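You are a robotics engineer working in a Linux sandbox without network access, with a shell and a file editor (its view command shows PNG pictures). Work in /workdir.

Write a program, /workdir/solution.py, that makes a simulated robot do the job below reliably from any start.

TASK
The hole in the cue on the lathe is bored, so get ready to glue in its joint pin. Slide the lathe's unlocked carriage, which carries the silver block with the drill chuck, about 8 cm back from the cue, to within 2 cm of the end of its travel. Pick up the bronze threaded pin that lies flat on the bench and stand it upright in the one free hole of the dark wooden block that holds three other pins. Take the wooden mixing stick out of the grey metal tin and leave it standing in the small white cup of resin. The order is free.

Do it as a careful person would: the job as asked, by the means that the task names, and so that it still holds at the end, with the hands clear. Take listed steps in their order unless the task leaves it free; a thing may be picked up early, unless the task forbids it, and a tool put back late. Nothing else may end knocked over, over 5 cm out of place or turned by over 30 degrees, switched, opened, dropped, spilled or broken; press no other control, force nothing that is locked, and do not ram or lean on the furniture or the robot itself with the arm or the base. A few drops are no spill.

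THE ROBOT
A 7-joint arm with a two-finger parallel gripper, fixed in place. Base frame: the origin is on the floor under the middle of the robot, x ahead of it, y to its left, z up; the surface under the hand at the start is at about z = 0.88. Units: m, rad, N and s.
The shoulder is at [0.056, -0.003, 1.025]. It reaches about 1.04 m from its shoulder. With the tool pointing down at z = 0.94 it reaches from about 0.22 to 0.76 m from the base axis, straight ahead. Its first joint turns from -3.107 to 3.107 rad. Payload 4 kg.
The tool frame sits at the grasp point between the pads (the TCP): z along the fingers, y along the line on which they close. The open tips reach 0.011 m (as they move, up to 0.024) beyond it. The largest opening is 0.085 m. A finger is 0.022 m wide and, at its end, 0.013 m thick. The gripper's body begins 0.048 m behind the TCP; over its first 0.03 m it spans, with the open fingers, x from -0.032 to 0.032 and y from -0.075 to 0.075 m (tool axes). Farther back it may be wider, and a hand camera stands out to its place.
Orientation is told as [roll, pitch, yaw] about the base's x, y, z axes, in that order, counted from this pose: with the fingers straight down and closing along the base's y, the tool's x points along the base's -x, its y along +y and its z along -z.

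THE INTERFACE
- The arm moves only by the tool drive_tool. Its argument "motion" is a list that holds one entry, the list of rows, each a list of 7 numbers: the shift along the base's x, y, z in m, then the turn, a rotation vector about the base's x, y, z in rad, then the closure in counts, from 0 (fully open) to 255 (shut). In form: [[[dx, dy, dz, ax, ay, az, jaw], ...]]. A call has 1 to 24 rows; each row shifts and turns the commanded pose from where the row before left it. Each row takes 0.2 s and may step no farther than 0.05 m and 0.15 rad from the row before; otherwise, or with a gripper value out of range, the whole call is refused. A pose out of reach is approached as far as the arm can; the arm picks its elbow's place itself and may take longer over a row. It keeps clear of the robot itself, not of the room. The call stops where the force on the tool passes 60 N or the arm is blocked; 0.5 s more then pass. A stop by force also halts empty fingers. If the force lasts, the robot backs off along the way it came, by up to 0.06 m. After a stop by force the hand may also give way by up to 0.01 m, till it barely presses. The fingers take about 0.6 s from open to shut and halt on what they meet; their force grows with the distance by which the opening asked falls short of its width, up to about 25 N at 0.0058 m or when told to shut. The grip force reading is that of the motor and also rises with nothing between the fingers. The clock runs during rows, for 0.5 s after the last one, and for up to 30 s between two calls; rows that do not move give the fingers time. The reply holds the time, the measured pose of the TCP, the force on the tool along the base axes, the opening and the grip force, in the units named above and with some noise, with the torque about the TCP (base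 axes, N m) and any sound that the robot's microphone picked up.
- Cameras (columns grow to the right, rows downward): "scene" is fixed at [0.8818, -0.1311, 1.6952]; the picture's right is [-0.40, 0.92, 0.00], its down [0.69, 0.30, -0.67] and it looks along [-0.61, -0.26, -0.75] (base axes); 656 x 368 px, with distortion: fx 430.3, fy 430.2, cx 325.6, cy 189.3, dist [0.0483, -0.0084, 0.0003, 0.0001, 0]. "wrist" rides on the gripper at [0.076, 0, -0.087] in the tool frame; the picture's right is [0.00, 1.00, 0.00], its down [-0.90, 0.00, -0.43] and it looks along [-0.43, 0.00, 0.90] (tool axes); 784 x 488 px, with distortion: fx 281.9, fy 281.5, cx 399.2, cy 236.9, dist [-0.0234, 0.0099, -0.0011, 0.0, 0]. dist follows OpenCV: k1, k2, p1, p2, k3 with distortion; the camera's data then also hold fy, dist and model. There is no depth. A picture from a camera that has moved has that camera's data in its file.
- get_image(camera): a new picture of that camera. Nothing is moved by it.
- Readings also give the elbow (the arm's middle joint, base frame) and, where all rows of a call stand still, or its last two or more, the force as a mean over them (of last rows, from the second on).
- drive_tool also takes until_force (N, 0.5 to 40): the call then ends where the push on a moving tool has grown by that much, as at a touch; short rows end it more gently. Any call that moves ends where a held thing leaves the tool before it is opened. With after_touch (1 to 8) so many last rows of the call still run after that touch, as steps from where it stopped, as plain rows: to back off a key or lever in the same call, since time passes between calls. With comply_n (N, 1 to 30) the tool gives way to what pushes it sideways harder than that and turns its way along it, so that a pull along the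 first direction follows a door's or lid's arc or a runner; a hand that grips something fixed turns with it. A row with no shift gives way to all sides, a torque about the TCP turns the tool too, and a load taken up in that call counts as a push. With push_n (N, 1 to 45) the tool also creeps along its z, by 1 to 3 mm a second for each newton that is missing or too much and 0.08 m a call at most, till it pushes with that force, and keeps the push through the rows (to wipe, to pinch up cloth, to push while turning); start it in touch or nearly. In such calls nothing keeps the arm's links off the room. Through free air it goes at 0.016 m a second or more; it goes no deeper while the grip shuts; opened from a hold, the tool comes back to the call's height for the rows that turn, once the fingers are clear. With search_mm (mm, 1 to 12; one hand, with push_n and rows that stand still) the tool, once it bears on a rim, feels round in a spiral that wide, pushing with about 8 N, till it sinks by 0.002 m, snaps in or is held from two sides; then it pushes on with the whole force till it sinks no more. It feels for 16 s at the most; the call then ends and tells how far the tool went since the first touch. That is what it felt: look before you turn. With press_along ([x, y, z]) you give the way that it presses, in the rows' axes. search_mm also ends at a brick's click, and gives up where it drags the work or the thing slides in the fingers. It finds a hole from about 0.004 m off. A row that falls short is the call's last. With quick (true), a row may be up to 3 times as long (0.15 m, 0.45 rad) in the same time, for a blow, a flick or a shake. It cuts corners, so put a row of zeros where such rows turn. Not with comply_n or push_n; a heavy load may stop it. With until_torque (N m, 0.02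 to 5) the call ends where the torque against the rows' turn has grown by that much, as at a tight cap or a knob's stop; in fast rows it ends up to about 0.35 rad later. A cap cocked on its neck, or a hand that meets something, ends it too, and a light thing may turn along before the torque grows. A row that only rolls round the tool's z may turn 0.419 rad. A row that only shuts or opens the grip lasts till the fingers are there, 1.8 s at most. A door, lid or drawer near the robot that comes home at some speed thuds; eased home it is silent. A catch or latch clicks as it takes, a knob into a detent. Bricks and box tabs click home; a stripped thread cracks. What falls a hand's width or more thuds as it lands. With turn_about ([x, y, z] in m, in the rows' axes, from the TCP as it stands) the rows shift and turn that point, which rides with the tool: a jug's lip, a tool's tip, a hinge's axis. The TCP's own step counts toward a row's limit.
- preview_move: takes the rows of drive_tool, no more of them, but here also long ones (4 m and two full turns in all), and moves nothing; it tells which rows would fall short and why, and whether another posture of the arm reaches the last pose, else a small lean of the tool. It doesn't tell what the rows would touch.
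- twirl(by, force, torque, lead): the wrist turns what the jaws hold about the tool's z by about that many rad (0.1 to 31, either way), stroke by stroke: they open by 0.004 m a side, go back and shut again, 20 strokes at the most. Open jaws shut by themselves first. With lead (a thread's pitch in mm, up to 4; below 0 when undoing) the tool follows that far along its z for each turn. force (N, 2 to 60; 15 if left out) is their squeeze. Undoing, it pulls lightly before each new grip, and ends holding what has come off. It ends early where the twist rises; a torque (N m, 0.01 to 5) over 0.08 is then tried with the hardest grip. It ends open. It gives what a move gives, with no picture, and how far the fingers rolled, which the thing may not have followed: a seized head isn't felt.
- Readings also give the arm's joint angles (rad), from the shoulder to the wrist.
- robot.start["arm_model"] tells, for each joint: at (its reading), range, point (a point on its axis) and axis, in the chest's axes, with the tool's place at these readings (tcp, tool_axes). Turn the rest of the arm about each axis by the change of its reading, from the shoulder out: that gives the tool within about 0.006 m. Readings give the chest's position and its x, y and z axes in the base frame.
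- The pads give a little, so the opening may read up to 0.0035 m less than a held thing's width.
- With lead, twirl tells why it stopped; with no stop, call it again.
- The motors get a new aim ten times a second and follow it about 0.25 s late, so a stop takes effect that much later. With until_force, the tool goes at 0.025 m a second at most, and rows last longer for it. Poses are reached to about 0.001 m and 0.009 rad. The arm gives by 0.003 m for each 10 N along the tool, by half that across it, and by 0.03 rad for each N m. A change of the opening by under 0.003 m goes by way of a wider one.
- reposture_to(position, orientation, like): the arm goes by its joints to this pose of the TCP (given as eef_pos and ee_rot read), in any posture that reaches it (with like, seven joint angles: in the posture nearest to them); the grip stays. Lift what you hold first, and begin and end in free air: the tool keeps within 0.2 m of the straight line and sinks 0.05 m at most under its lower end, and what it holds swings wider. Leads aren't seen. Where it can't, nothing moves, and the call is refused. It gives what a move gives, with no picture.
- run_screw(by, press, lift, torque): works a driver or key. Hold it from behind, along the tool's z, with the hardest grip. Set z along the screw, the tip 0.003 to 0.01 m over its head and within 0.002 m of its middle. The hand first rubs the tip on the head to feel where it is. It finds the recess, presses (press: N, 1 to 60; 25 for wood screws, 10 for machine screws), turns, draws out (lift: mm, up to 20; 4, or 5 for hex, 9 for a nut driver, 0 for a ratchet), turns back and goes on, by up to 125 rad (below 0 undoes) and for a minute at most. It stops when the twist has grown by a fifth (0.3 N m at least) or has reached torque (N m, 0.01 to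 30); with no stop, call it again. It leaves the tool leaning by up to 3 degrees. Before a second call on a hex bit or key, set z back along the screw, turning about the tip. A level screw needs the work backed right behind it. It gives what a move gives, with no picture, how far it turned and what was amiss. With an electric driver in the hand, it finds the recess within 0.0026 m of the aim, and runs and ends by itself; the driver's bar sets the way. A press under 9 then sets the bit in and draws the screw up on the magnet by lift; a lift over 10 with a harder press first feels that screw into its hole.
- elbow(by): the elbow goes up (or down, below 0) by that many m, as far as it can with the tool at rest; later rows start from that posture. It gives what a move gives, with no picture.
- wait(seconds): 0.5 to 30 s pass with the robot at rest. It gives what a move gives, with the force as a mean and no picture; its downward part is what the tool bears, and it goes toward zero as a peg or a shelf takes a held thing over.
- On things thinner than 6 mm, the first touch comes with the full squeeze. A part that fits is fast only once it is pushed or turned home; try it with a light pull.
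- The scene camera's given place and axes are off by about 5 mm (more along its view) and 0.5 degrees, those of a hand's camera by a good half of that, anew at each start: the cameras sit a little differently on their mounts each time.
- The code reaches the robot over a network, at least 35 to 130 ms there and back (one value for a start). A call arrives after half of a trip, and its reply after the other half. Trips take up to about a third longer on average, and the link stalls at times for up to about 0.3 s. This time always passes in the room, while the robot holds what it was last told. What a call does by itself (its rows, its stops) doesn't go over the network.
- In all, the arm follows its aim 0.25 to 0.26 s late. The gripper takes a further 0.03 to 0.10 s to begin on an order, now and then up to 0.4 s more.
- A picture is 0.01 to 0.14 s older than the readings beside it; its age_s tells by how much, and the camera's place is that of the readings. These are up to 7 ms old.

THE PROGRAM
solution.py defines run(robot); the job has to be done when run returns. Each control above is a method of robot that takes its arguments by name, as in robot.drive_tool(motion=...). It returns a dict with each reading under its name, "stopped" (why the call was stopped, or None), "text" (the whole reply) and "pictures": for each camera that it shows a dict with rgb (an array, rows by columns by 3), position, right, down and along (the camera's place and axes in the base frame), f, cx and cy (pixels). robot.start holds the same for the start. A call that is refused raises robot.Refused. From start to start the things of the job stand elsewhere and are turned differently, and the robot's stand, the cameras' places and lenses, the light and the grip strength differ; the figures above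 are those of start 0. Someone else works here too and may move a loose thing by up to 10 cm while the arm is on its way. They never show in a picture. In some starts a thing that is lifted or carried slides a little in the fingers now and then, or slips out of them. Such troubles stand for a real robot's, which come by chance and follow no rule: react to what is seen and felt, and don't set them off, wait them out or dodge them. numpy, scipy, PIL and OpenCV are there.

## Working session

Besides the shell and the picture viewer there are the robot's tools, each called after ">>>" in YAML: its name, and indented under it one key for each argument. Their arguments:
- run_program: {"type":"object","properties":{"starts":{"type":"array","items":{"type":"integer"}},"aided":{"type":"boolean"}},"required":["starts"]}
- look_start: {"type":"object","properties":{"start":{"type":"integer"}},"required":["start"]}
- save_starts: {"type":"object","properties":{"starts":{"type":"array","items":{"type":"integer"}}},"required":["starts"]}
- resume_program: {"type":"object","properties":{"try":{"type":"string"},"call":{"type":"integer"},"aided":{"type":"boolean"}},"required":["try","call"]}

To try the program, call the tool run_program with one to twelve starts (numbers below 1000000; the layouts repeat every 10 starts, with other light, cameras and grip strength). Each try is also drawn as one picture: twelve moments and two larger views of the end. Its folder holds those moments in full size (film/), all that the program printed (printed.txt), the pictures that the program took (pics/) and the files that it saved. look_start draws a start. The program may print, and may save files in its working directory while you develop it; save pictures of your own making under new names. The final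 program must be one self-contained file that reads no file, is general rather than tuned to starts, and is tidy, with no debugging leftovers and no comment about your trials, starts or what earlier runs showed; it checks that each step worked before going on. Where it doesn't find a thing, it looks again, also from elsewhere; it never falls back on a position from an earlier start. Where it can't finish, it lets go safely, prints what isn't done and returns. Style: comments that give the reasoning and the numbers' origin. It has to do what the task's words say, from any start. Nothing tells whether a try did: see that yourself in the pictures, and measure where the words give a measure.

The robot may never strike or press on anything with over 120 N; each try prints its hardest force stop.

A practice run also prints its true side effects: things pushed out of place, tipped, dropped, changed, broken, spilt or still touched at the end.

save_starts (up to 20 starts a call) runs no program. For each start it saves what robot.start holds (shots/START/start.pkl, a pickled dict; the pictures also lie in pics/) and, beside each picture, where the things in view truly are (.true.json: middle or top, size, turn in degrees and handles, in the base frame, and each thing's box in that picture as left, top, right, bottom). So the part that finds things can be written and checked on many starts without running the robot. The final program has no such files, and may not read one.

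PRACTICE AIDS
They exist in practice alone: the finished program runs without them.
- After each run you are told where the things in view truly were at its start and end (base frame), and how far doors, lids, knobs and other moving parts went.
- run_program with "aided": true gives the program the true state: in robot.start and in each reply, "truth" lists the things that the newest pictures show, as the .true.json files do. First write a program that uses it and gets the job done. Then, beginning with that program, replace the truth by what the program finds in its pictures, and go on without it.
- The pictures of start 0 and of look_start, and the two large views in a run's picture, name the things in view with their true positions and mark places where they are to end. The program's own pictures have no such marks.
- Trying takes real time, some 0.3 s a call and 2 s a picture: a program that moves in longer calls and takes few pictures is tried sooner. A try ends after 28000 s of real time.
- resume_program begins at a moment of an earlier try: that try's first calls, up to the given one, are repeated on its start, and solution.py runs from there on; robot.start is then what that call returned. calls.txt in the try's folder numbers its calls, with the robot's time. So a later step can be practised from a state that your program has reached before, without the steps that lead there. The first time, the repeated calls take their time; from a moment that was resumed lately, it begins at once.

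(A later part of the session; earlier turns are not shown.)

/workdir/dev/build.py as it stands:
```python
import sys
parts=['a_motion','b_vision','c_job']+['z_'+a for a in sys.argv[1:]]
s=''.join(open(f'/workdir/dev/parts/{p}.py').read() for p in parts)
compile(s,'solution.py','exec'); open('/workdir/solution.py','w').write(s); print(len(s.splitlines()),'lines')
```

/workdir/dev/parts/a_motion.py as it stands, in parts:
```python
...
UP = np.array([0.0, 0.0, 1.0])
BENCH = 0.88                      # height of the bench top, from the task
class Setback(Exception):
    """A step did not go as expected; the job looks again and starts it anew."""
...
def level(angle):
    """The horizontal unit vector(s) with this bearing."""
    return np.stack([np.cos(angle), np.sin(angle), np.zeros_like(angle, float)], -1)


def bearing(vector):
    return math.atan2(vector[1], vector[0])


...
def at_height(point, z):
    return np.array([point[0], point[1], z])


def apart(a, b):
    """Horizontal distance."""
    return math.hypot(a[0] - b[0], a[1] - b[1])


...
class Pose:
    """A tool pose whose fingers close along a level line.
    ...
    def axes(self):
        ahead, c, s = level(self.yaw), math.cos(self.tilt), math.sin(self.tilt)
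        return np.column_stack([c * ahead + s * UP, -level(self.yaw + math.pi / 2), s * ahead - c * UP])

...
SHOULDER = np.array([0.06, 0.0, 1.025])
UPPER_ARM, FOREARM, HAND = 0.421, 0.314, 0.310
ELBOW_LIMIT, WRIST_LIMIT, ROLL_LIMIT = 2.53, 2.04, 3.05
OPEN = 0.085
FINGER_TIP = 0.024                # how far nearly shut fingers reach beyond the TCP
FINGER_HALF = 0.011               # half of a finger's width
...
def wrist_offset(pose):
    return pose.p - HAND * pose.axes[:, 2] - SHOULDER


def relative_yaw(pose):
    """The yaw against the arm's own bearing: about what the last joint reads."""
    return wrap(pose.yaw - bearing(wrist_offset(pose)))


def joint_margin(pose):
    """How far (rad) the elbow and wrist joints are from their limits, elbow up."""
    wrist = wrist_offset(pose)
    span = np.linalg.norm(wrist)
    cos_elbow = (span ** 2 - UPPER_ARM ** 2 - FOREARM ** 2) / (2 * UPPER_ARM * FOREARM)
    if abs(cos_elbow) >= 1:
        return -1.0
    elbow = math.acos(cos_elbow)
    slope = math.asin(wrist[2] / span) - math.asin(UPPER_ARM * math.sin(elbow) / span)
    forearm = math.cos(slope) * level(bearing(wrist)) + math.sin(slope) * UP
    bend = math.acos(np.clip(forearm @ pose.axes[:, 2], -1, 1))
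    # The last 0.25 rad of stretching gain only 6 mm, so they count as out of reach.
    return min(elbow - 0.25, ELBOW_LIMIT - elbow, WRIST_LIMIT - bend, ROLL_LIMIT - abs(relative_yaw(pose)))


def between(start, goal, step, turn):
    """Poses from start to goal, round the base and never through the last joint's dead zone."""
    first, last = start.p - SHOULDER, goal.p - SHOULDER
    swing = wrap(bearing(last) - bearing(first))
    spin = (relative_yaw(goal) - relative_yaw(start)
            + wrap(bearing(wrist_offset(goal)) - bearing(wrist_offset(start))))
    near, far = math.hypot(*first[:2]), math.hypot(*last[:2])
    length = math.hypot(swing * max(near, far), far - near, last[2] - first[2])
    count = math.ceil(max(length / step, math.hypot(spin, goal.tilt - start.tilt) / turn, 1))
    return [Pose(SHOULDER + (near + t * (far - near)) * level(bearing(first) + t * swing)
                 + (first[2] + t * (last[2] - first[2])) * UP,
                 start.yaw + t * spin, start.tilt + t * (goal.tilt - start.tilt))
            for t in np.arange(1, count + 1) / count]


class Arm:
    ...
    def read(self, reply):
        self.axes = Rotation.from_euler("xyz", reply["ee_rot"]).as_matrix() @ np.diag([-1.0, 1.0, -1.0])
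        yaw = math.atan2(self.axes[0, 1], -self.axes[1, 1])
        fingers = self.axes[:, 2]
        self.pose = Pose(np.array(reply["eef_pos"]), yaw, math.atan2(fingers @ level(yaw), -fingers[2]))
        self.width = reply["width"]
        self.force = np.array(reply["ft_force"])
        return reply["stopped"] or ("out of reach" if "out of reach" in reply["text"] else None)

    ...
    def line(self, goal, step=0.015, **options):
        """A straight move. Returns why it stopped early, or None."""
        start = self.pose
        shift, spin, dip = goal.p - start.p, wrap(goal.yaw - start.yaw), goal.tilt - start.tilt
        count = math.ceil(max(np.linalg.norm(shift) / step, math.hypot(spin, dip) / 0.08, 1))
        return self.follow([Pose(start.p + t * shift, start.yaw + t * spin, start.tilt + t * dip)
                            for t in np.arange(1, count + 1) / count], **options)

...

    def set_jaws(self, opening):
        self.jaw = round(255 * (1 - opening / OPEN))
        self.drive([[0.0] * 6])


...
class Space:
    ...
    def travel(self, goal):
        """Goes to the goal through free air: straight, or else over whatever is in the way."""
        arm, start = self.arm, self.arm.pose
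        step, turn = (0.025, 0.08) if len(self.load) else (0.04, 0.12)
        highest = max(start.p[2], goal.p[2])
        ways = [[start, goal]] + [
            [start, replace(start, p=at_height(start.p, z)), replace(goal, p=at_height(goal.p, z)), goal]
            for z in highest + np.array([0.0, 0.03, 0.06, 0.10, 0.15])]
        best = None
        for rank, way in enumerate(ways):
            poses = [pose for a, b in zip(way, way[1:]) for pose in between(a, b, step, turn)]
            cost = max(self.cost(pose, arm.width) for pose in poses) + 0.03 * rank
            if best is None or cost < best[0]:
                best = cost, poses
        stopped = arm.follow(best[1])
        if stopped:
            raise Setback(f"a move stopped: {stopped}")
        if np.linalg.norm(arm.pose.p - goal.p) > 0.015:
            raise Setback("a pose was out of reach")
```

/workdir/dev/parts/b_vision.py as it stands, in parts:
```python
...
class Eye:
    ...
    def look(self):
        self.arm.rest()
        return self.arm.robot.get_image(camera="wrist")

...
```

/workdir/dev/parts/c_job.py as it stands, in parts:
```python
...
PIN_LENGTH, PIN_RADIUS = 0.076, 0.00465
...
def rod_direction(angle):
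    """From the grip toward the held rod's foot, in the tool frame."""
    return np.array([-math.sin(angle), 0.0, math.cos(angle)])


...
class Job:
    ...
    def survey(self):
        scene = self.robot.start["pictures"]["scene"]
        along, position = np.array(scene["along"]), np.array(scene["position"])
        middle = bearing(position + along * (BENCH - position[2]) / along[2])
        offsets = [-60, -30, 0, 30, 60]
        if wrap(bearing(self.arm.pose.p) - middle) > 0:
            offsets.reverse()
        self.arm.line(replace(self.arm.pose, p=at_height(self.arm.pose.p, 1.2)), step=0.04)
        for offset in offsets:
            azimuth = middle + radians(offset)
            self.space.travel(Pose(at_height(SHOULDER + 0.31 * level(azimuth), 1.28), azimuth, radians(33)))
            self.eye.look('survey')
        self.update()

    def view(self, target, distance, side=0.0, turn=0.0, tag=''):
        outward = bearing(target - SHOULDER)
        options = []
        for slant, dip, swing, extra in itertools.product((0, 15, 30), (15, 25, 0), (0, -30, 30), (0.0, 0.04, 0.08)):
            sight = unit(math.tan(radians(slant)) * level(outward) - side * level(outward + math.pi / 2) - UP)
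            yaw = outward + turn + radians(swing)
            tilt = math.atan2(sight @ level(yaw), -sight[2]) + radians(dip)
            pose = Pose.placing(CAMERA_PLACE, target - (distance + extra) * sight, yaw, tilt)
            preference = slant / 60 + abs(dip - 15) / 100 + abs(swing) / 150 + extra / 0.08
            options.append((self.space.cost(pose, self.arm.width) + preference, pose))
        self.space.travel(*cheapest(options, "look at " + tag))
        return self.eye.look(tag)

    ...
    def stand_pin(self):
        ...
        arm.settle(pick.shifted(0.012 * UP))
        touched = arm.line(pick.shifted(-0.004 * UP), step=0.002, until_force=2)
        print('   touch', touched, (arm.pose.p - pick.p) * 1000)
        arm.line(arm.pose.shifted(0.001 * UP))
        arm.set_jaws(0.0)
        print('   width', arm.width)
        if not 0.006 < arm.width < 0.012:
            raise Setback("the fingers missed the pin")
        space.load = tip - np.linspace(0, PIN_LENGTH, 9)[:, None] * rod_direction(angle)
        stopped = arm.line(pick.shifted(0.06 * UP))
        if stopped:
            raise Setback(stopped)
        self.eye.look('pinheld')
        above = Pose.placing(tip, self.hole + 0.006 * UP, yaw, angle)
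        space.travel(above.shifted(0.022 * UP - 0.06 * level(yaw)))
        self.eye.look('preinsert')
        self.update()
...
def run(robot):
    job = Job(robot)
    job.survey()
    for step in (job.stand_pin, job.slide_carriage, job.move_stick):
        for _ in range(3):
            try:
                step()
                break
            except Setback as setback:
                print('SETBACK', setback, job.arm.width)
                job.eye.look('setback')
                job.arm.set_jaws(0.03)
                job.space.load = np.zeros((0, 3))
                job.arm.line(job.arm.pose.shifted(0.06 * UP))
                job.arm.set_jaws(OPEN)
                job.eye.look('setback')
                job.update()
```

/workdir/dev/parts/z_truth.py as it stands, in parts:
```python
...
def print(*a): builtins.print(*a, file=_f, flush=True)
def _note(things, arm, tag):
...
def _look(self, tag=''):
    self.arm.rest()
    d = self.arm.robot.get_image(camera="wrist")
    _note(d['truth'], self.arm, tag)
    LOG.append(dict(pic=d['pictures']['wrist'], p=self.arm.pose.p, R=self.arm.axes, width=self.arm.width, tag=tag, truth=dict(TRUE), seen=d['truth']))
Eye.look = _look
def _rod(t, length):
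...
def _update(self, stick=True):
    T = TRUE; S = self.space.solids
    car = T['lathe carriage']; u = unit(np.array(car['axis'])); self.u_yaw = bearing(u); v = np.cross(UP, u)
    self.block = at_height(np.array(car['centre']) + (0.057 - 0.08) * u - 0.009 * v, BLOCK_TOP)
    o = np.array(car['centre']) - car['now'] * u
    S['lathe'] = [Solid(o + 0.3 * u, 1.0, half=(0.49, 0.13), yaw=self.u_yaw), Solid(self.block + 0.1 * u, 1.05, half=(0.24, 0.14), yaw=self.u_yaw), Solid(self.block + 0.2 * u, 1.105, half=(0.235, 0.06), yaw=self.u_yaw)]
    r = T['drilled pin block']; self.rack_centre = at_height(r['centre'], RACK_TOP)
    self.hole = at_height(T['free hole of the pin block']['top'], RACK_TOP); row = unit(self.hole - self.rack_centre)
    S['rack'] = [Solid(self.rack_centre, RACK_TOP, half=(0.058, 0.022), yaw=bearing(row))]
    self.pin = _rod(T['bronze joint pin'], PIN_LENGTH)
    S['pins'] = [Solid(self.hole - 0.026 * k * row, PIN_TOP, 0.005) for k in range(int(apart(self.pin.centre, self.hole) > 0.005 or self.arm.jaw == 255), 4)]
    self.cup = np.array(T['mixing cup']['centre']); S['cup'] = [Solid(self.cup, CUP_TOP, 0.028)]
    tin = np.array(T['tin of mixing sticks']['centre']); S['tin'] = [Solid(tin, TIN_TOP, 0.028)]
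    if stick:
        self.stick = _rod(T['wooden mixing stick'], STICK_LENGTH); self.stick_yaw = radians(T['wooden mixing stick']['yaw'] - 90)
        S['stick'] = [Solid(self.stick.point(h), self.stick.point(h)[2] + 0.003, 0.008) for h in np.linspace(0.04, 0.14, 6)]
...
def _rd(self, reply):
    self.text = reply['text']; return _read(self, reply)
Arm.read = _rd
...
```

```bash
cd /workdir
python - <<'E'
p='dev/parts/a_motion.py'; s=open(p).read()
a=s.index('def joint_margin'); b=s.index('def between')
s=s[:a]+'''def joint_margin(pose):
    """How far (rad) the arm is from the limits of its posture, with the elbow up."""
    wrist = wrist_offset(pose)
    span = np.linalg.norm(wrist)
    cos_elbow = (span ** 2 - UPPER_ARM ** 2 - FOREARM ** 2) / (2 * UPPER_ARM * FOREARM)
    if abs(cos_elbow) >= 1:
        return -1.0
    elbow = math.acos(cos_elbow)
    slope = math.asin(wrist[2] / span) - math.asin(UPPER_ARM * math.sin(elbow) / span)
    forearm = math.cos(slope) * level(bearing(wrist)) + math.sin(slope) * UP
    bend = math.acos(np.clip(forearm @ pose.axes[:, 2], -1, 1))
    to_head = MAST_HEAD - SHOULDER - wrist
    head_gap = np.linalg.norm(to_head - np.clip(to_head @ forearm, -FOREARM, 0) * forearm)
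    return min(elbow - 0.25,                       # the last 0.25 rad of stretching gain only 6 mm
               ELBOW_LIMIT - elbow,
               WRIST_LIMIT - bend,
               ROLL_LIMIT - abs(relative_yaw(pose)),
               math.pi / 2 + 0.3 - slope - elbow,  # an upper arm that leans back flips the shoulder
               8 * (head_gap - 0.135))             # the forearm meets the mast's head at 0.135 m


'''+s[b:]
s=s.replace("OPEN = 0.085\n","MAST_HEAD = np.array([-0.02, 0.16, 1.525])   # on the robot's own stand\nOPEN = 0.085\n")
s=s.replace('''        self.axes = Rotation.from_euler("xyz", reply["ee_rot"]).as_matrix() @ np.diag([-1.0, 1.0, -1.0])''','''        self.axes = Rotation.from_euler("xyz", reply["ee_rot"]).as_matrix() @ TOOL_AT_ZERO''')
s=s.replace("OPEN = 0.085\n","TOOL_AT_ZERO = np.diag([-1.0, 1.0, -1.0])    # the tool's axes where ee_rot reads zero\nOPEN = 0.085\n")
s=s.replace('''    def set_jaws(self, opening):''','''    def unwind(self, goal):
        """Goes from free air to the goal by the joints, into the plain elbow-up posture."""
        self.read(self.robot.reposture_to(
            position=goal.p.tolist(),
            orientation=Rotation.from_matrix(goal.axes @ TOOL_AT_ZERO).as_euler("xyz").tolist(),
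            like=[bearing(wrist_offset(goal)), 0.2, 0.0, 1.3, 0.0, 1.5, relative_yaw(goal)]))

    def set_jaws(self, opening):''')
open(p,'w').write(s)
p='dev/parts/c_job.py'; s=open(p).read()
a=s.index('        offsets = [-60'); b=s.index('    def view(')
s=s[:a]+'''        near = [Pose(at_height(SHOULDER + 0.41 * level(a), 1.22), a, radians(10))
                for a in middle + np.radians([-60, -30, 0, 30, 60])]
        far = [Pose(at_height(SHOULDER + 0.53 * level(a), 1.26), a, radians(40))
               for a in middle + np.radians([54, 18, -18, -54])]
        self.arm.line(replace(self.arm.pose, p=at_height(self.arm.pose.p, 1.2)), step=0.04)
        self.arm.unwind(near[2])
        for pose in near + far:
            self.space.travel(pose)
            self.eye.look('survey')
        self.update()

'''+s[b:]
s=s.replace('''        self.update()
        self.view(self.pin.centre, 0.18''','''        self.update()
        if apart(self.pin.centre, self.hole) < 0.004: return
        self.view(self.pin.centre, 0.18''')
s=s.replace('''                job.arm.set_jaws(OPEN)
                job.eye.look('setback')''','''                job.arm.set_jaws(OPEN)
                job.eye.look('setback')
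                if abs(job.arm.q[2]) > 1:
                    job.arm.line(replace(job.arm.pose, p=at_height(job.arm.pose.p, 1.18)), step=0.04)
                    job.arm.unwind(job.home)''').replace("        self.arm.unwind(near[2])","        self.home = near[2]\n        self.arm.unwind(near[2])")
open(p,'w').write(s)
p='dev/parts/z_truth.py'; s=open(p).read()
s=s.replace("    tin = np.array(T['tin of mixing sticks']['centre'])","    w = T['wooden mixing stick']; T.setdefault('tin of mixing sticks', dict(centre=at_height(np.array(w['centre']) - 0.0227 * level(radians(w['yaw'] - 90)), 0.915).round(3).tolist()))\n    tin = np.array(T['tin of mixing sticks']['centre'])")
s=s.replace("self.text = reply['text'];","self.text = reply['text']; self.q = np.array(reply['joint angles']);")
s=s.replace("    _note(d['truth'], self.arm, tag)\n","    _note(d['truth'], self.arm, tag)\n    if abs(self.arm.q[2]) > 0.5: print('   q', tag, self.arm.q.round(1))\n")
s=s.replace("    self.hole = at_height(T['free","    self.hole = at_height(T['free")
s=s.replace("    r = T['drilled pin block'];","    r = T['drilled pin block'];")
open(p,'w').write(s)
E
python dev/build.py truth
```

```text
645 lines
```

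>>> run_program:
  starts: [22,26]
  aided: true

```text
start 22: the program ran to its end; ended at 175 s after 117 calls; force stops 0; side effects: none; picture: runs/015_start22/film.png
truly, at the start (base frame, m): lathe carriage middle [0.419, 0.568, 0.966], slid to 0.08 (shut 0.0, open 0.11); bronze joint pin middle [0.388, -0.11, 0.885], turned 90.0 degrees; free hole of the pin block top [0.41, 0.089, 0.887], turned 0.0 degrees; wooden mixing stick middle [0.632, 0.18, 0.953], turned 90.0 degrees; mixing cup middle [0.283, -0.112, 0.905], turned 170.0 degrees; steel joint pin middle [0.41, 0.011, 0.926], turned 0.0 degrees; steel joint pin middle [0.41, 0.037, 0.926], turned 0.0 degrees; brass joint pin middle [0.41, 0.063, 0.926], turned 0.0 degrees; drilled pin block middle [0.41, 0.05, 0.894], turned 0.0 degrees; cork sanding block middle [0.59, 0.02, 0.893], turned 75.0 degrees; felt buffing pad middle [0.58, -0.11, 0.902], turned 0.0 degrees; tin of mixing sticks middle [0.61, 0.18, 0.915], turned 0.0 degrees
truly, at the end (base frame, m): lathe carriage middle [0.419, 0.488, 0.966], slid to 0.0001 (shut 0.0, open 0.11); bronze joint pin middle [0.41, 0.088, 0.926], turned 41.0 degrees; free hole of the pin block top [0.41, 0.088, 0.887], turned 1.0 degrees; wooden mixing stick middle [0.632, 0.18, 0.953], turned 90.0 degrees; mixing cup middle [0.283, -0.112, 0.905], turned 170.0 degrees; three-wing lock knob middle [0.434, 0.454, 1.091], turned to 0.0 degrees (shut 0.0, open 120.0); drill chuck middle [0.435, 0.516, 1.056], slid to 0.0 (shut 0.0, open 0.04); cross slide middle [0.426, 0.458, 1.032], slid to -0.0 (shut 0.0, open 0.008); carriage thumbscrew middle [0.375, 0.465, 1.024], turned to 90.0 degrees (shut 0.0, open 120.0); readout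 unit button middle [0.401, 0.395, 1.017], slid to -0.0 (shut 0.0, open 0.002); readout on-off button middle [0.392, 0.395, 1.017], slid to -0.0 (shut 0.0, open 0.002); clamp jaw middle [0.422, 0.374, 1.02], turned to -0.3 degrees (shut -25.0, open 20.0); spring clamp middle [0.422, 0.374, 0.996], turned -73.0 degrees; clamp jaw middle [0.506, 0.378, 1.012], turned to -0.9 degrees (shut -23.0, open 20.0); wooden shim middle [0.494, 0.402, 1.0], turned 0.0 degrees; spring clamp middle [0.506, 0.377, 0.992], turned -67.0 degrees
truly, parts that move: lathe carriage slides from 0 (shut) to 110 (open) mm: 80 at the start, 0 to 80.1 on the way, 0.1 at the end; clamp jaw turns from -25 (shut) to 20 (open) degrees: -0.3 at the start, -0.3 to -0.2 on the way, -0.2 at the end; clamp jaw turns from -23 (shut) to 20 (open) degrees: -0.9 at the start, -0.9 to -0.9 on the way, -0.9 at the end; readout unit button slides from 0 (shut) to 2 (open) mm: -0 at the start, -0 to -0 on the way, -0 at the end; readout on-off button slides from 0 (shut) to 2 (open) mm: -0 at the start, -0 to -0 on the way, -0 at the end; readout zero button slides from 0 (shut) to 2 (open) mm: -0 at the start, -0 to -0 on the way, -0 at the end; three-wing lock knob turns from 0 (shut) to 120 (open) degrees: 0 at the start, 0 to 0 on the way, 0 at the end; carriage thumbscrew turns from 0 (shut) to 120 (open) degrees: 90 at the start, 90 to 90 on the way, 90 at the end

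start 26: the program ran to its end; ended at 206 s after 132 calls; force stops 0; side effects: none; picture: runs/015_start26/film.png
truly, at the start (base frame, m): lathe carriage middle [0.469, 0.718, 0.966], slid to 0.08 (shut 0.0, open 0.11); bronze joint pin middle [0.438, 0.04, 0.885], turned 90.0 degrees; free hole of the pin block top [0.46, 0.239, 0.887], turned 0.0 degrees; wooden mixing stick middle [0.682, 0.33, 0.953], turned 90.0 degrees; mixing cup middle [0.332, 0.009, 0.905], turned 0.0 degrees; steel joint pin middle [0.46, 0.161, 0.926], turned 0.0 degrees; steel joint pin middle [0.46, 0.187, 0.926], turned 0.0 degrees; brass joint pin middle [0.46, 0.213, 0.926], turned 0.0 degrees; drilled pin block middle [0.46, 0.2, 0.894], turned 0.0 degrees; felt buffing pad middle [0.63, 0.04, 0.902], turned 0.0 degrees; cork sanding block middle [0.64, 0.17, 0.893], turned 75.0 degrees
truly, at the end (base frame, m): lathe carriage middle [0.469, 0.638, 0.966], slid to 0.0003 (shut 0.0, open 0.11); bronze joint pin middle [0.462, 0.239, 0.926], turned 40.0 degrees; free hole of the pin block top [0.462, 0.239, 0.887], turned -1.0 degrees; wooden mixing stick middle [0.362, 0.011, 0.94], turned 93.0 degrees; mixing cup middle [0.333, 0.009, 0.905], turned 0.0 degrees; steel joint pin middle [0.46, 0.161, 0.926], turned -1.0 degrees; steel joint pin middle [0.461, 0.187, 0.926], turned -1.0 degrees; brass joint pin middle [0.461, 0.213, 0.926], turned -1.0 degrees; drilled pin block middle [0.461, 0.2, 0.894], turned -1.0 degrees; felt buffing pad middle [0.63, 0.04, 0.902], turned 0.0 degrees
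truly, parts that move: lathe carriage slides from 0 (shut) to 110 (open) mm: 80 at the start, 0 to 80.1 on the way, 0.3 at the end; clamp jaw turns from -25 (shut) to 20 (open) degrees: -0.3 at the start, -0.3 to -0.2 on the way, -0.2 at the end; three-wing lock knob turns from 0 (shut) to 120 (open) degrees: 0 at the start, 0 to 0 on the way, 0 at the end; clamp jaw turns from -23 (shut) to 20 (open) degrees: -0.9 at the start, -0.9 to -0.9 on the way, -0.9 at the end; carriage thumbscrew turns from 0 (shut) to 120 (open) degrees: 90 at the start, 90 to 90 on the way, 90 at the end; cross slide slides from 0 (shut) to 8 (open) mm: -0 at the start, -0 to -0 on the way, -0 at the end; cross feed wheel turns from 0 (shut) to 1440 (open) degrees: -0 at the start, -0 to -0 on the way, -0 at the end; drill chuck slides from 0 (shut) to 40 (open) mm: 0 at the start, 0 to 0 on the way, 0 at the end
```

```bash
cd /workdir; cat > dev/logs.sh <<'E'
#!/bin/bash
for d in runs/$1_start*; do echo "== $d"; cut -c1-${2:-260} $d/log.txt | sed 's/the force on the tool changed.*got//; s/the commanded pose is now the measured one//' | grep -v -E "${3:-^None$}"; done
E
chmod +x dev/logs.sh; dev/logs.sh 015
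```

```text
== runs/015_start22
   q survey [-0.7  0.1  0.5  1.2 -0.1  1.7  0.1]
   move 9 err 6.2 None
   move 9 err 5.7 None
   q survey [-0.5  0.   0.5  1.4 -0.   1.   0. ]
   slant 29.999999999999996 flip 1.0 yaw -140.0
   touch stopped in row 8:  [ 0.226 -0.4   -0.435]
   width 0.009
  [held] pinheld bronze joint pin [ 3.7  0.1 24. ] [ 0.87 -0.   -0.5 ] 90
  [held] preinsert bronze joint pin [ 3.2 -0.6 24.1] [ 0.87  0.01 -0.5 ] 0
  [held] overhole bronze joint pin [ 3.6 -0.1 24.6] [ 0.87 -0.   -0.5 ] 0
   depth 0.0005737205583712379
   depth 0.020573720558371256 [ -0.994  -1.473 -26.574]
  [moved] rackdone bronze joint pin [0.41, 0.088, 0.952] 40.0 -> [0.41, 0.088, 0.926] 41.0 0 
   tilt 35.0
   width 0.0566 [-0.2  1.  -0.1]
stopped in row 19: 
   went 0.0807 [-0.3 80.7 -0.1] [-1.7  0.   0.2] 0.0566
  [moved] blockdone lathe carriage [0.419, 0.568, 0.966] None -> [0.419, 0.488, 0.966] None None 0.0001
   plan look at cup 101.23
SETBACK there is no room to look at cup 0.0857
   plan look at cup 101.23
SETBACK there is no room to look at cup 0.0846
joint angles: [0.883, 0.569, -0.087, 0.26, 0.07, 2.039, -0.009] elbow: [0.2064, 0.1688, 1.3804] out of reach, approached as far as the arm can: row 5 (row 5: joint 6 at its end (1 is at the shoulder); short by 0.014 m and 0.0 rad) joints allow a turn about the
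   plan look at cup 101.23
SETBACK there is no room to look at cup 0.0856
joint angles: [0.883, 0.578, -0.086, 0.232, 0.07, 2.058, -0.007] elbow: [0.2105, 0.1746, 1.3744] out of reach, approached as far as the arm can: row 1 (row 1: joint 6 at its end (1 is at the shoulder); short by 0.01 m and 0.0 rad) joints allow a turn about the
== runs/015_start26
   move 11 err 5.1 None
   q survey [-0.2  0.1  0.5  1.2 -0.1  1.6  0.1]
   q survey [ 1.   0.2 -0.5  1.2  0.1  1.7 -0.1]
   q pin [ 0.6 -0.   0.5  2.2  0.   0.7 -0. ]
   slant 29.999999999999996 flip 1.0 yaw -140.0
   q prepin [ 0.4  0.7  0.6  1.3 -0.3  1.7  0.2]
   touch stopped in row 8:  [-0.674  0.2   -0.535]
   width 0.009
  [held] pinheld bronze joint pin [ 4.3  0.1 24.2] [ 0.85  0.   -0.53] 88
   q pinheld [ 0.4  0.7  0.6  1.3 -0.3  1.7  0.2]
  [held] preinsert bronze joint pin [ 3.5 -0.3 25.1] [ 0.87  0.   -0.49] 1
   q preinsert [ 1.7  0.9  0.9  1.5  0.3  1.3 -2. ]
  [held] overhole bronze joint pin [ 3.3  0.3 25.7] [ 0.87  0.   -0.49] 1
   q overhole [ 1.7  0.9  0.9  1.6  0.4  1.1 -2. ]
   depth -0.0009262794416288189
stopped in row 2: it sank and bears again, or is held from two sides; 
   depth 0.019273720558371177 [  1.306   1.627 -25.274]
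  [moved] rackdone bronze joint pin [0.461, 0.237, 0.951] 40.0 -> [0.462, 0.239, 0.926] 40.0 0 
   tilt 40.0
   width 0.0569 [-1.4  0.5  0. ]
stopped in row 19: 
   went 0.0807 [ 0.  80.7 -0.1] [0.6 0.  0.8] 0.0572
  [moved] blockdone lathe carriage [0.469, 0.718, 0.966] None -> [0.469, 0.638, 0.966] None None 0.0003
   plan look at cup 0.9
   angle 40.0 29.000000000000004
   width 0.012
  [held] stickheld wooden mixing stick [-30.6   0.2  48.8] [ 0.64 -0.   -0.77] 11
  [held] precup wooden mixing stick [-30.9  -0.   49.4] [ 0.64 -0.   -0.77] 36
  [held] overcup wooden mixing stick [-30.7  -0.1  49.7] [ 0.64 -0.   -0.77] 36
stopped in row 10:  [0.478 0.5   1.565]
  [moved] released wooden mixing stick [0.362, 0.009, 1.005] 90.0 -> [0.362, 0.011, 0.94] 93.0 38 
   plan look at cupdone 0.52
   plan look at cupdone 0.52
```

```bash
cd /workdir; python - <<'E'
p='dev/parts/a_motion.py'; s=open(p).read()
s=s.replace('''        self.width = reply["width"]
''','''        self.elbow = np.array(reply["elbow"])
        self.width = reply["width"]
''')
s=s.replace('''    def unwind(self, goal):''','''    def raise_elbow(self):
        """The arm lets its elbow drift sideways, but joint_margin counts on it being up."""
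        if abs((self.elbow - SHOULDER) @ level(bearing(wrist_offset(self.pose)) + math.pi / 2)) > 0.05:
            before = self.elbow
            self.read(self.robot.elbow(by=0.15))
            print('   elbow', before, self.elbow, self.q.round(1))

    def unwind(self, goal):''')
s=s.replace('''        if np.linalg.norm(arm.pose.p - goal.p) > 0.015:
            raise Setback("a pose was out of reach")
''','''        arm.raise_elbow()
''')
open(p,'w').write(s)
p='dev/parts/c_job.py'; s=open(p).read()
s=s.replace("itertools.product((0, 15, 30), (15","itertools.product((0, 15, 30, -15, -30), (15").replace("preference = slant / 60","preference = abs(slant) / 60")
s=s.replace('''        space.load = tip - np.linspace''','''        planned = tip
        tip = (self.pin.centre * [1, 1, 0] + (BENCH + PIN_RADIUS) * UP - PIN_LENGTH / 2 * level(pick.yaw) - arm.pose.p) @ arm.axes * [1, 0, 1]
        print('   centre', 1000 * (planned - 0.038 * rod_direction(angle)), 1000 * (tip - 0.038 * rod_direction(angle)), np.degrees(arm.pose.tilt))
        space.load = tip - np.linspace''')
open(p,'w').write(s)
E
python dev/build.py truth
```

```text
655 lines
```

>>> run_program:
  starts: [23,24,27,28,29]
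  aided: true

```text
start 23: the program ran to its end; ended at 204 s after 135 calls; force stops 0; side effects: none; picture: runs/016_start23/film.png
truly, at the start (base frame, m): lathe carriage middle [0.768, 0.177, 0.966], slid to 0.08 (shut 0.0, open 0.11); bronze joint pin middle [0.267, -0.281, 0.885], turned 45.0 degrees; free hole of the pin block top [0.424, -0.156, 0.887], turned -45.0 degrees; wooden mixing stick middle [0.645, -0.249, 0.953], turned 45.0 degrees; mixing cup middle [0.218, -0.363, 0.905], turned -9.0 degrees; cross feed wheel middle [0.662, 0.252, 0.96], turned to -0.0 degrees (shut 0.0, open 1440.0); readout on-off button middle [0.683, 0.13, 1.017], slid to -0.0 (shut 0.0, open 0.002); readout unit button middle [0.69, 0.124, 1.017], slid to -0.0 (shut 0.0, open 0.002); carriage thumbscrew middle [0.721, 0.191, 1.024], turned to 90.0 degrees (shut 0.0, open 120.0); readout zero button middle [0.696, 0.117, 1.017], slid to -0.0 (shut 0.0, open 0.002); clamp jaw middle [0.69, 0.093, 1.02], turned to -0.3 degrees (shut -25.0, open 20.0); spring clamp middle [0.69, 0.093, 0.995], turned -118.0 degrees; three-wing lock knob middle [0.755, 0.142, 1.091], turned to 0.0 degrees (shut 0.0, open 120.0); cross slide middle [0.752, 0.15, 1.032], slid to -0.0 (shut 0.0, open 0.008); carriage feed wheel middle [0.724, 0.315, 0.96], turned to 576.0 degrees (shut 0.0, open 792.0); drill chuck middle [0.799, 0.185, 1.056], slid to 0.0 (shut 0.0, open 0.04)
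truly, at the end (base frame, m): lathe carriage middle [0.712, 0.12, 0.966], slid to 0.0001 (shut 0.0, open 0.11); bronze joint pin middle [0.424, -0.156, 0.926], turned 1.0 degrees; free hole of the pin block top [0.424, -0.156, 0.887], turned -45.0 degrees; wooden mixing stick middle [0.233, -0.388, 0.94], turned 31.0 degrees; mixing cup middle [0.218, -0.363, 0.905], turned -9.0 degrees; steel joint pin middle [0.368, -0.211, 0.926], turned -45.0 degrees; felt buffing pad middle [0.403, -0.417, 0.902], turned -45.0 degrees; steel joint pin middle [0.387, -0.193, 0.926], turned -45.0 degrees; brass joint pin middle [0.405, -0.174, 0.926], turned -45.0 degrees; drilled pin block middle [0.396, -0.184, 0.894], turned -45.0 degrees; paper towel middle [0.277, -0.646, 0.886]; wax tin lid middle [0.41, -0.566, 0.905], turned -45.0 degrees; tin of cue wax middle [0.41, -0.566, 0.892], turned -45.0 degrees; cork sanding block middle [0.502, -0.332, 0.893], turned 30.0 degrees
truly, parts that move: lathe carriage slides from 0 (shut) to 110 (open) mm: 80 at the start, 0 to 80 on the way, 0.1 at the end; cross feed wheel turns from 0 (shut) to 1440 (open) degrees: -0 at the start, -0 to -0 on the way, -0 at the end; readout on-off button slides from 0 (shut) to 2 (open) mm: -0 at the start, -0 to -0 on the way, -0 at the end; readout unit button slides from 0 (shut) to 2 (open) mm: -0 at the start, -0 to -0 on the way, -0 at the end; carriage thumbscrew turns from 0 (shut) to 120 (open) degrees: 90 at the start, 90 to 90 on the way, 90 at the end; readout zero button slides from 0 (shut) to 2 (open) mm: -0 at the start, -0 to -0 on the way, -0 at the end; clamp jaw turns from -25 (shut) to 20 (open) degrees: -0.3 at the start, -0.3 to -0.3 on the way, -0.3 at the end; three-wing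 lock knob turns from 0 (shut) to 120 (open) degrees: 0 at the start, 0 to 0 on the way, 0 at the end

start 24: the program ran to its end; ended at 215 s after 139 calls; force stops 0; side effects: none; picture: runs/016_start24/film.png
truly, at the start (base frame, m): lathe carriage middle [0.768, 0.177, 0.966], slid to 0.08 (shut 0.0, open 0.11); bronze joint pin middle [0.267, -0.281, 0.885], turned 45.0 degrees; free hole of the pin block top [0.424, -0.156, 0.887], turned -45.0 degrees; wooden mixing stick middle [0.645, -0.249, 0.953], turned 45.0 degrees; mixing cup middle [0.356, -0.334, 0.905], turned -175.0 degrees; brass joint pin middle [0.405, -0.174, 0.926], turned -45.0 degrees; steel joint pin middle [0.387, -0.193, 0.926], turned -45.0 degrees; steel joint pin middle [0.368, -0.211, 0.926], turned -45.0 degrees; drilled pin block middle [0.396, -0.184, 0.894], turned -45.0 degrees; clamp jaw middle [0.69, 0.093, 1.02], turned to -0.3 degrees (shut -25.0, open 20.0); spring clamp middle [0.69, 0.093, 0.995], turned -118.0 degrees; three-wing lock knob middle [0.755, 0.142, 1.091], turned to 0.0 degrees (shut 0.0, open 120.0); carriage thumbscrew middle [0.721, 0.191, 1.024], turned to 90.0 degrees (shut 0.0, open 120.0); clamp jaw middle [0.752, 0.037, 1.012], turned to -0.9 degrees (shut -23.0, open 20.0); spring clamp middle [0.752, 0.037, 0.992], turned -112.0 degrees; cross feed wheel middle [0.662, 0.252, 0.96], turned to -0.0 degrees (shut 0.0, open 1440.0)
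truly, at the end (base frame, m): lathe carriage middle [0.713, 0.121, 0.966], slid to 0.0011 (shut 0.0, open 0.11); bronze joint pin middle [0.423, -0.156, 0.926], turned 0.0 degrees; free hole of the pin block top [0.423, -0.156, 0.887], turned -45.0 degrees; wooden mixing stick middle [0.376, -0.356, 0.94], turned 43.0 degrees; mixing cup middle [0.356, -0.334, 0.905], turned -175.0 degrees; steel joint pin middle [0.368, -0.211, 0.926], turned -45.0 degrees; felt buffing pad middle [0.403, -0.417, 0.902], turned -45.0 degrees; steel joint pin middle [0.387, -0.193, 0.926], turned -45.0 degrees; brass joint pin middle [0.405, -0.174, 0.926], turned -45.0 degrees; drilled pin block middle [0.396, -0.184, 0.894], turned -45.0 degrees; wax tin lid middle [0.41, -0.566, 0.905], turned -45.0 degrees; cork sanding block middle [0.502, -0.332, 0.893], turned 30.0 degrees; tin of cue wax middle [0.41, -0.566, 0.892], turned -45.0 degrees; paper towel middle [0.277, -0.646, 0.886]; tin of mixing sticks middle [0.63, -0.233, 0.915], turned -46.0 degrees
truly, parts that move: lathe carriage slides from 0 (shut) to 110 (open) mm: 80 at the start, 0 to 80 on the way, 1.1 at the end; clamp jaw turns from -25 (shut) to 20 (open) degrees: -0.3 at the start, -0.3 to -0.2 on the way, -0.2 at the end; three-wing lock knob turns from 0 (shut) to 120 (open) degrees: 0 at the start, 0 to 0 on the way, 0 at the end; carriage thumbscrew turns from 0 (shut) to 120 (open) degrees: 90 at the start, 90 to 90 on the way, 90 at the end; clamp jaw turns from -23 (shut) to 20 (open) degrees: -0.9 at the start, -0.9 to -0.9 on the way, -0.9 at the end; cross feed wheel turns from 0 (shut) to 1440 (open) degrees: -0 at the start, -0 to -0 on the way, -0 at the end; cross slide slides from 0 (shut)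 to 8 (open) mm: -0 at the start, -0 to -0 on the way, -0 at the end; readout on-off button slides from 0 (shut) to 2 (open) mm: -0 at the start, -0 to -0 on the way, -0 at the end

start 27: the program ran to its end; ended at 194 s after 134 calls; force stops 0; side effects: none; picture: runs/016_start27/film.png
truly, at the start (base frame, m): lathe carriage middle [0.768, 0.177, 0.966], slid to 0.08 (shut 0.0, open 0.11); bronze joint pin middle [0.267, -0.281, 0.885], turned 45.0 degrees; free hole of the pin block top [0.424, -0.156, 0.887], turned -45.0 degrees; wooden mixing stick middle [0.645, -0.249, 0.953], turned 45.0 degrees; mixing cup middle [0.499, -0.177, 0.905], turned 49.0 degrees; brass joint pin middle [0.405, -0.174, 0.926], turned -45.0 degrees; steel joint pin middle [0.387, -0.193, 0.926], turned -45.0 degrees; steel joint pin middle [0.368, -0.211, 0.926], turned -45.0 degrees; drilled pin block middle [0.396, -0.184, 0.894], turned -45.0 degrees; clamp jaw middle [0.69, 0.093, 1.02], turned to -0.3 degrees (shut -25.0, open 20.0); readout on-off button middle [0.683, 0.13, 1.017], slid to -0.0 (shut 0.0, open 0.002); spring clamp middle [0.69, 0.093, 0.995], turned -118.0 degrees; readout zero button middle [0.696, 0.117, 1.017], slid to -0.0 (shut 0.0, open 0.002); clamp jaw middle [0.752, 0.037, 1.012], turned to -0.9 degrees (shut -23.0, open 20.0); three-wing lock knob middle [0.755, 0.142, 1.091], turned to 0.0 degrees (shut 0.0, open 120.0); spring clamp middle [0.752, 0.037, 0.992], turned -112.0 degrees
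truly, at the end (base frame, m): lathe carriage middle [0.712, 0.12, 0.966], slid to 0.0005 (shut 0.0, open 0.11); bronze joint pin middle [0.423, -0.156, 0.926], turned 0.0 degrees; free hole of the pin block top [0.424, -0.156, 0.887], turned -45.0 degrees; wooden mixing stick middle [0.527, -0.186, 0.94], turned 72.0 degrees; mixing cup middle [0.498, -0.177, 0.905], turned 49.0 degrees; steel joint pin middle [0.368, -0.211, 0.926], turned -45.0 degrees; steel joint pin middle [0.387, -0.193, 0.926], turned -45.0 degrees; brass joint pin middle [0.405, -0.174, 0.926], turned -45.0 degrees; drilled pin block middle [0.396, -0.184, 0.894], turned -45.0 degrees; cork sanding block middle [0.502, -0.332, 0.893], turned 30.0 degrees; felt buffing pad middle [0.403, -0.417, 0.902], turned -45.0 degrees; tin of mixing sticks middle [0.629, -0.233, 0.915], turned -45.0 degrees; wax tin lid middle [0.41, -0.566, 0.905], turned -45.0 degrees; tin of cue wax middle [0.41, -0.566, 0.892], turned -45.0 degrees; clamp jaw middle [0.634, 0.037, 1.02], turned to -0.3 degrees (shut -25.0, open 20.0); clamp jaw middle [0.696, -0.019, 1.012], turned to -0.9 degrees (shut -23.0, open 20.0)
truly, parts that move: lathe carriage slides from 0 (shut) to 110 (open) mm: 80 at the start, 0 to 80 on the way, 0.5 at the end; clamp jaw turns from -25 (shut) to 20 (open) degrees: -0.3 at the start, -0.3 to -0.2 on the way, -0.2 at the end; readout on-off button slides from 0 (shut) to 2 (open) mm: -0 at the start, -0 to -0 on the way, -0 at the end; readout zero button slides from 0 (shut) to 2 (open) mm: -0 at the start, -0 to -0 on the way, -0 at the end; clamp jaw turns from -23 (shut) to 20 (open) degrees: -0.9 at the start, -0.9 to -0.9 on the way, -0.9 at the end; three-wing lock knob turns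 from 0 (shut) to 120 (open) degrees: 0 at the start, 0 to 0 on the way, 0 at the end; readout unit button slides from 0 (shut) to 2 (open) mm: -0 at the start, -0 to -0 on the way, -0 at the end; carriage thumbscrew turns from 0 (shut) to 120 (open) degrees: 90 at the start, 90 to 90 on the way, 90 at the end

start 28: the program ran to its end; ended at 211 s after 135 calls; force stops 0; side effects: none; picture: runs/016_start28/film.png
truly, at the start (base frame, m): lathe carriage middle [0.419, 0.568, 0.966], slid to 0.08 (shut 0.0, open 0.11); bronze joint pin middle [0.388, -0.11, 0.885], turned 90.0 degrees; free hole of the pin block top [0.41, 0.089, 0.887], turned 0.0 degrees; wooden mixing stick middle [0.632, 0.18, 0.953], turned 90.0 degrees; mixing cup middle [0.306, -0.005, 0.905], turned -140.0 degrees; readout on-off button middle [0.392, 0.475, 1.017], slid to -0.0 (shut 0.0, open 0.002); clamp jaw middle [0.422, 0.454, 1.02], turned to -0.3 degrees (shut -25.0, open 20.0); readout unit button middle [0.401, 0.475, 1.017], slid to -0.0 (shut 0.0, open 0.002); readout zero button middle [0.41, 0.475, 1.017], slid to -0.0 (shut 0.0, open 0.002); carriage thumbscrew middle [0.375, 0.545, 1.024], turned to 90.0 degrees (shut 0.0, open 120.0); three-wing lock knob middle [0.434, 0.534, 1.091], turned to 0.0 degrees (shut 0.0, open 120.0); cross feed wheel middle [0.29, 0.546, 0.96], turned to -0.0 degrees (shut 0.0, open 1440.0); cross slide middle [0.426, 0.538, 1.032], slid to -0.0 (shut 0.0, open 0.008); clamp jaw middle [0.506, 0.458, 1.012], turned to -0.9 degrees (shut -23.0, open 20.0); brass joint pin middle [0.41, 0.063, 0.926], turned 0.0 degrees; spring clamp middle [0.506, 0.457, 0.992], turned -67.0 degrees
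truly, at the end (base frame, m): lathe carriage middle [0.419, 0.489, 0.966], slid to 0.0007 (shut 0.0, open 0.11); bronze joint pin middle [0.41, 0.089, 0.926], turned 39.0 degrees; free hole of the pin block top [0.41, 0.089, 0.887], turned 0.0 degrees; wooden mixing stick middle [0.336, -0.004, 0.94], turned 90.0 degrees; mixing cup middle [0.307, -0.005, 0.905], turned -139.0 degrees; steel joint pin middle [0.41, 0.011, 0.926], turned 0.0 degrees; steel joint pin middle [0.41, 0.037, 0.926], turned 0.0 degrees; brass joint pin middle [0.41, 0.063, 0.926], turned 0.0 degrees; drilled pin block middle [0.41, 0.05, 0.894], turned 0.0 degrees; felt buffing pad middle [0.58, -0.11, 0.902], turned 0.0 degrees; cork sanding block middle [0.59, 0.02, 0.893], turned 75.0 degrees
truly, parts that move: lathe carriage slides from 0 (shut) to 110 (open) mm: 80 at the start, 0 to 80.1 on the way, 0.7 at the end; readout on-off button slides from 0 (shut) to 2 (open) mm: -0 at the start, -0 to -0 on the way, -0 at the end; clamp jaw turns from -25 (shut) to 20 (open) degrees: -0.3 at the start, -0.3 to -0.2 on the way, -0.2 at the end; readout unit button slides from 0 (shut) to 2 (open) mm: -0 at the start, -0 to -0 on the way, -0 at the end; readout zero button slides from 0 (shut) to 2 (open) mm: -0 at the start, -0 to -0 on the way, -0 at the end; carriage thumbscrew turns from 0 (shut) to 120 (open) degrees: 90 at the start, 90 to 90 on the way, 90 at the end; three-wing lock knob turns from 0 (shut) to 120 (open) degrees: 0 at the start, 0 to 0 on the way, 0 at the end; cross feed wheel turns from 0 (shut) to 1440 (open) degrees: -0 at the start, -0 to -0 on the way, -0 at the end

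start 29: the program ran to its end; ended at 209 s after 137 calls; force stops 0; side effects: none; picture: runs/016_start29/film.png
truly, at the start (base frame, m): lathe carriage middle [0.519, 0.668, 0.966], slid to 0.08 (shut 0.0, open 0.11); bronze joint pin middle [0.488, -0.01, 0.885], turned 90.0 degrees; free hole of the pin block top [0.51, 0.189, 0.887], turned 0.0 degrees; wooden mixing stick middle [0.732, 0.28, 0.953], turned 90.0 degrees; mixing cup middle [0.397, -0.07, 0.905], turned 34.0 degrees; brass joint pin middle [0.51, 0.163, 0.926], turned 0.0 degrees; steel joint pin middle [0.51, 0.137, 0.926], turned 0.0 degrees; steel joint pin middle [0.51, 0.111, 0.926], turned 0.0 degrees; drilled pin block middle [0.51, 0.15, 0.894], turned 0.0 degrees; clamp jaw middle [0.522, 0.554, 1.02], turned to -0.3 degrees (shut -25.0, open 20.0); spring clamp middle [0.522, 0.554, 0.995], turned -73.0 degrees; readout on-off button middle [0.492, 0.575, 1.017], slid to -0.0 (shut 0.0, open 0.002); readout unit button middle [0.501, 0.575, 1.017], slid to -0.0 (shut 0.0, open 0.002); readout zero button middle [0.51, 0.575, 1.017], slid to -0.0 (shut 0.0, open 0.002); tin of mixing sticks middle [0.71, 0.28, 0.915], turned 0.0 degrees; clamp jaw middle [0.606, 0.558, 1.012], turned to -0.9 degrees (shut -23.0, open 20.0)
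truly, at the end (base frame, m): lathe carriage middle [0.519, 0.589, 0.966], slid to 0.0007 (shut 0.0, open 0.11); bronze joint pin middle [0.51, 0.189, 0.926], turned 39.0 degrees; free hole of the pin block top [0.51, 0.189, 0.887], turned 0.0 degrees; wooden mixing stick middle [0.427, -0.077, 0.94], turned 75.0 degrees; mixing cup middle [0.398, -0.07, 0.905], turned 34.0 degrees; steel joint pin middle [0.51, 0.111, 0.926], turned 0.0 degrees; steel joint pin middle [0.51, 0.137, 0.926], turned 0.0 degrees; brass joint pin middle [0.51, 0.163, 0.926], turned 0.0 degrees; drilled pin block middle [0.51, 0.15, 0.894], turned 0.0 degrees; felt buffing pad middle [0.68, -0.01, 0.902], turned 0.0 degrees
truly, parts that move: lathe carriage slides from 0 (shut) to 110 (open) mm: 80 at the start, 0 to 80 on the way, 0.7 at the end; clamp jaw turns from -25 (shut) to 20 (open) degrees: -0.3 at the start, -0.3 to -0.2 on the way, -0.2 at the end; readout on-off button slides from 0 (shut) to 2 (open) mm: -0 at the start, -0 to -0 on the way, -0 at the end; readout unit button slides from 0 (shut) to 2 (open) mm: -0 at the start, -0 to -0 on the way, -0 at the end; readout zero button slides from 0 (shut) to 2 (open) mm: -0 at the start, -0 to -0 on the way, -0 at the end; clamp jaw turns from -23 (shut) to 20 (open) degrees: -0.9 at the start, -0.9 to -0.9 on the way, -0.9 at the end; three-wing lock knob turns from 0 (shut) to 120 (open) degrees: 0 at the start, 0 to 0 on the way, 0 at the end; clamp jaw turns from -25 (shut) to 20 (open) degrees: -0.3 at the start, -0.3 to -0.3 on the way, -0.3 at the end
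```

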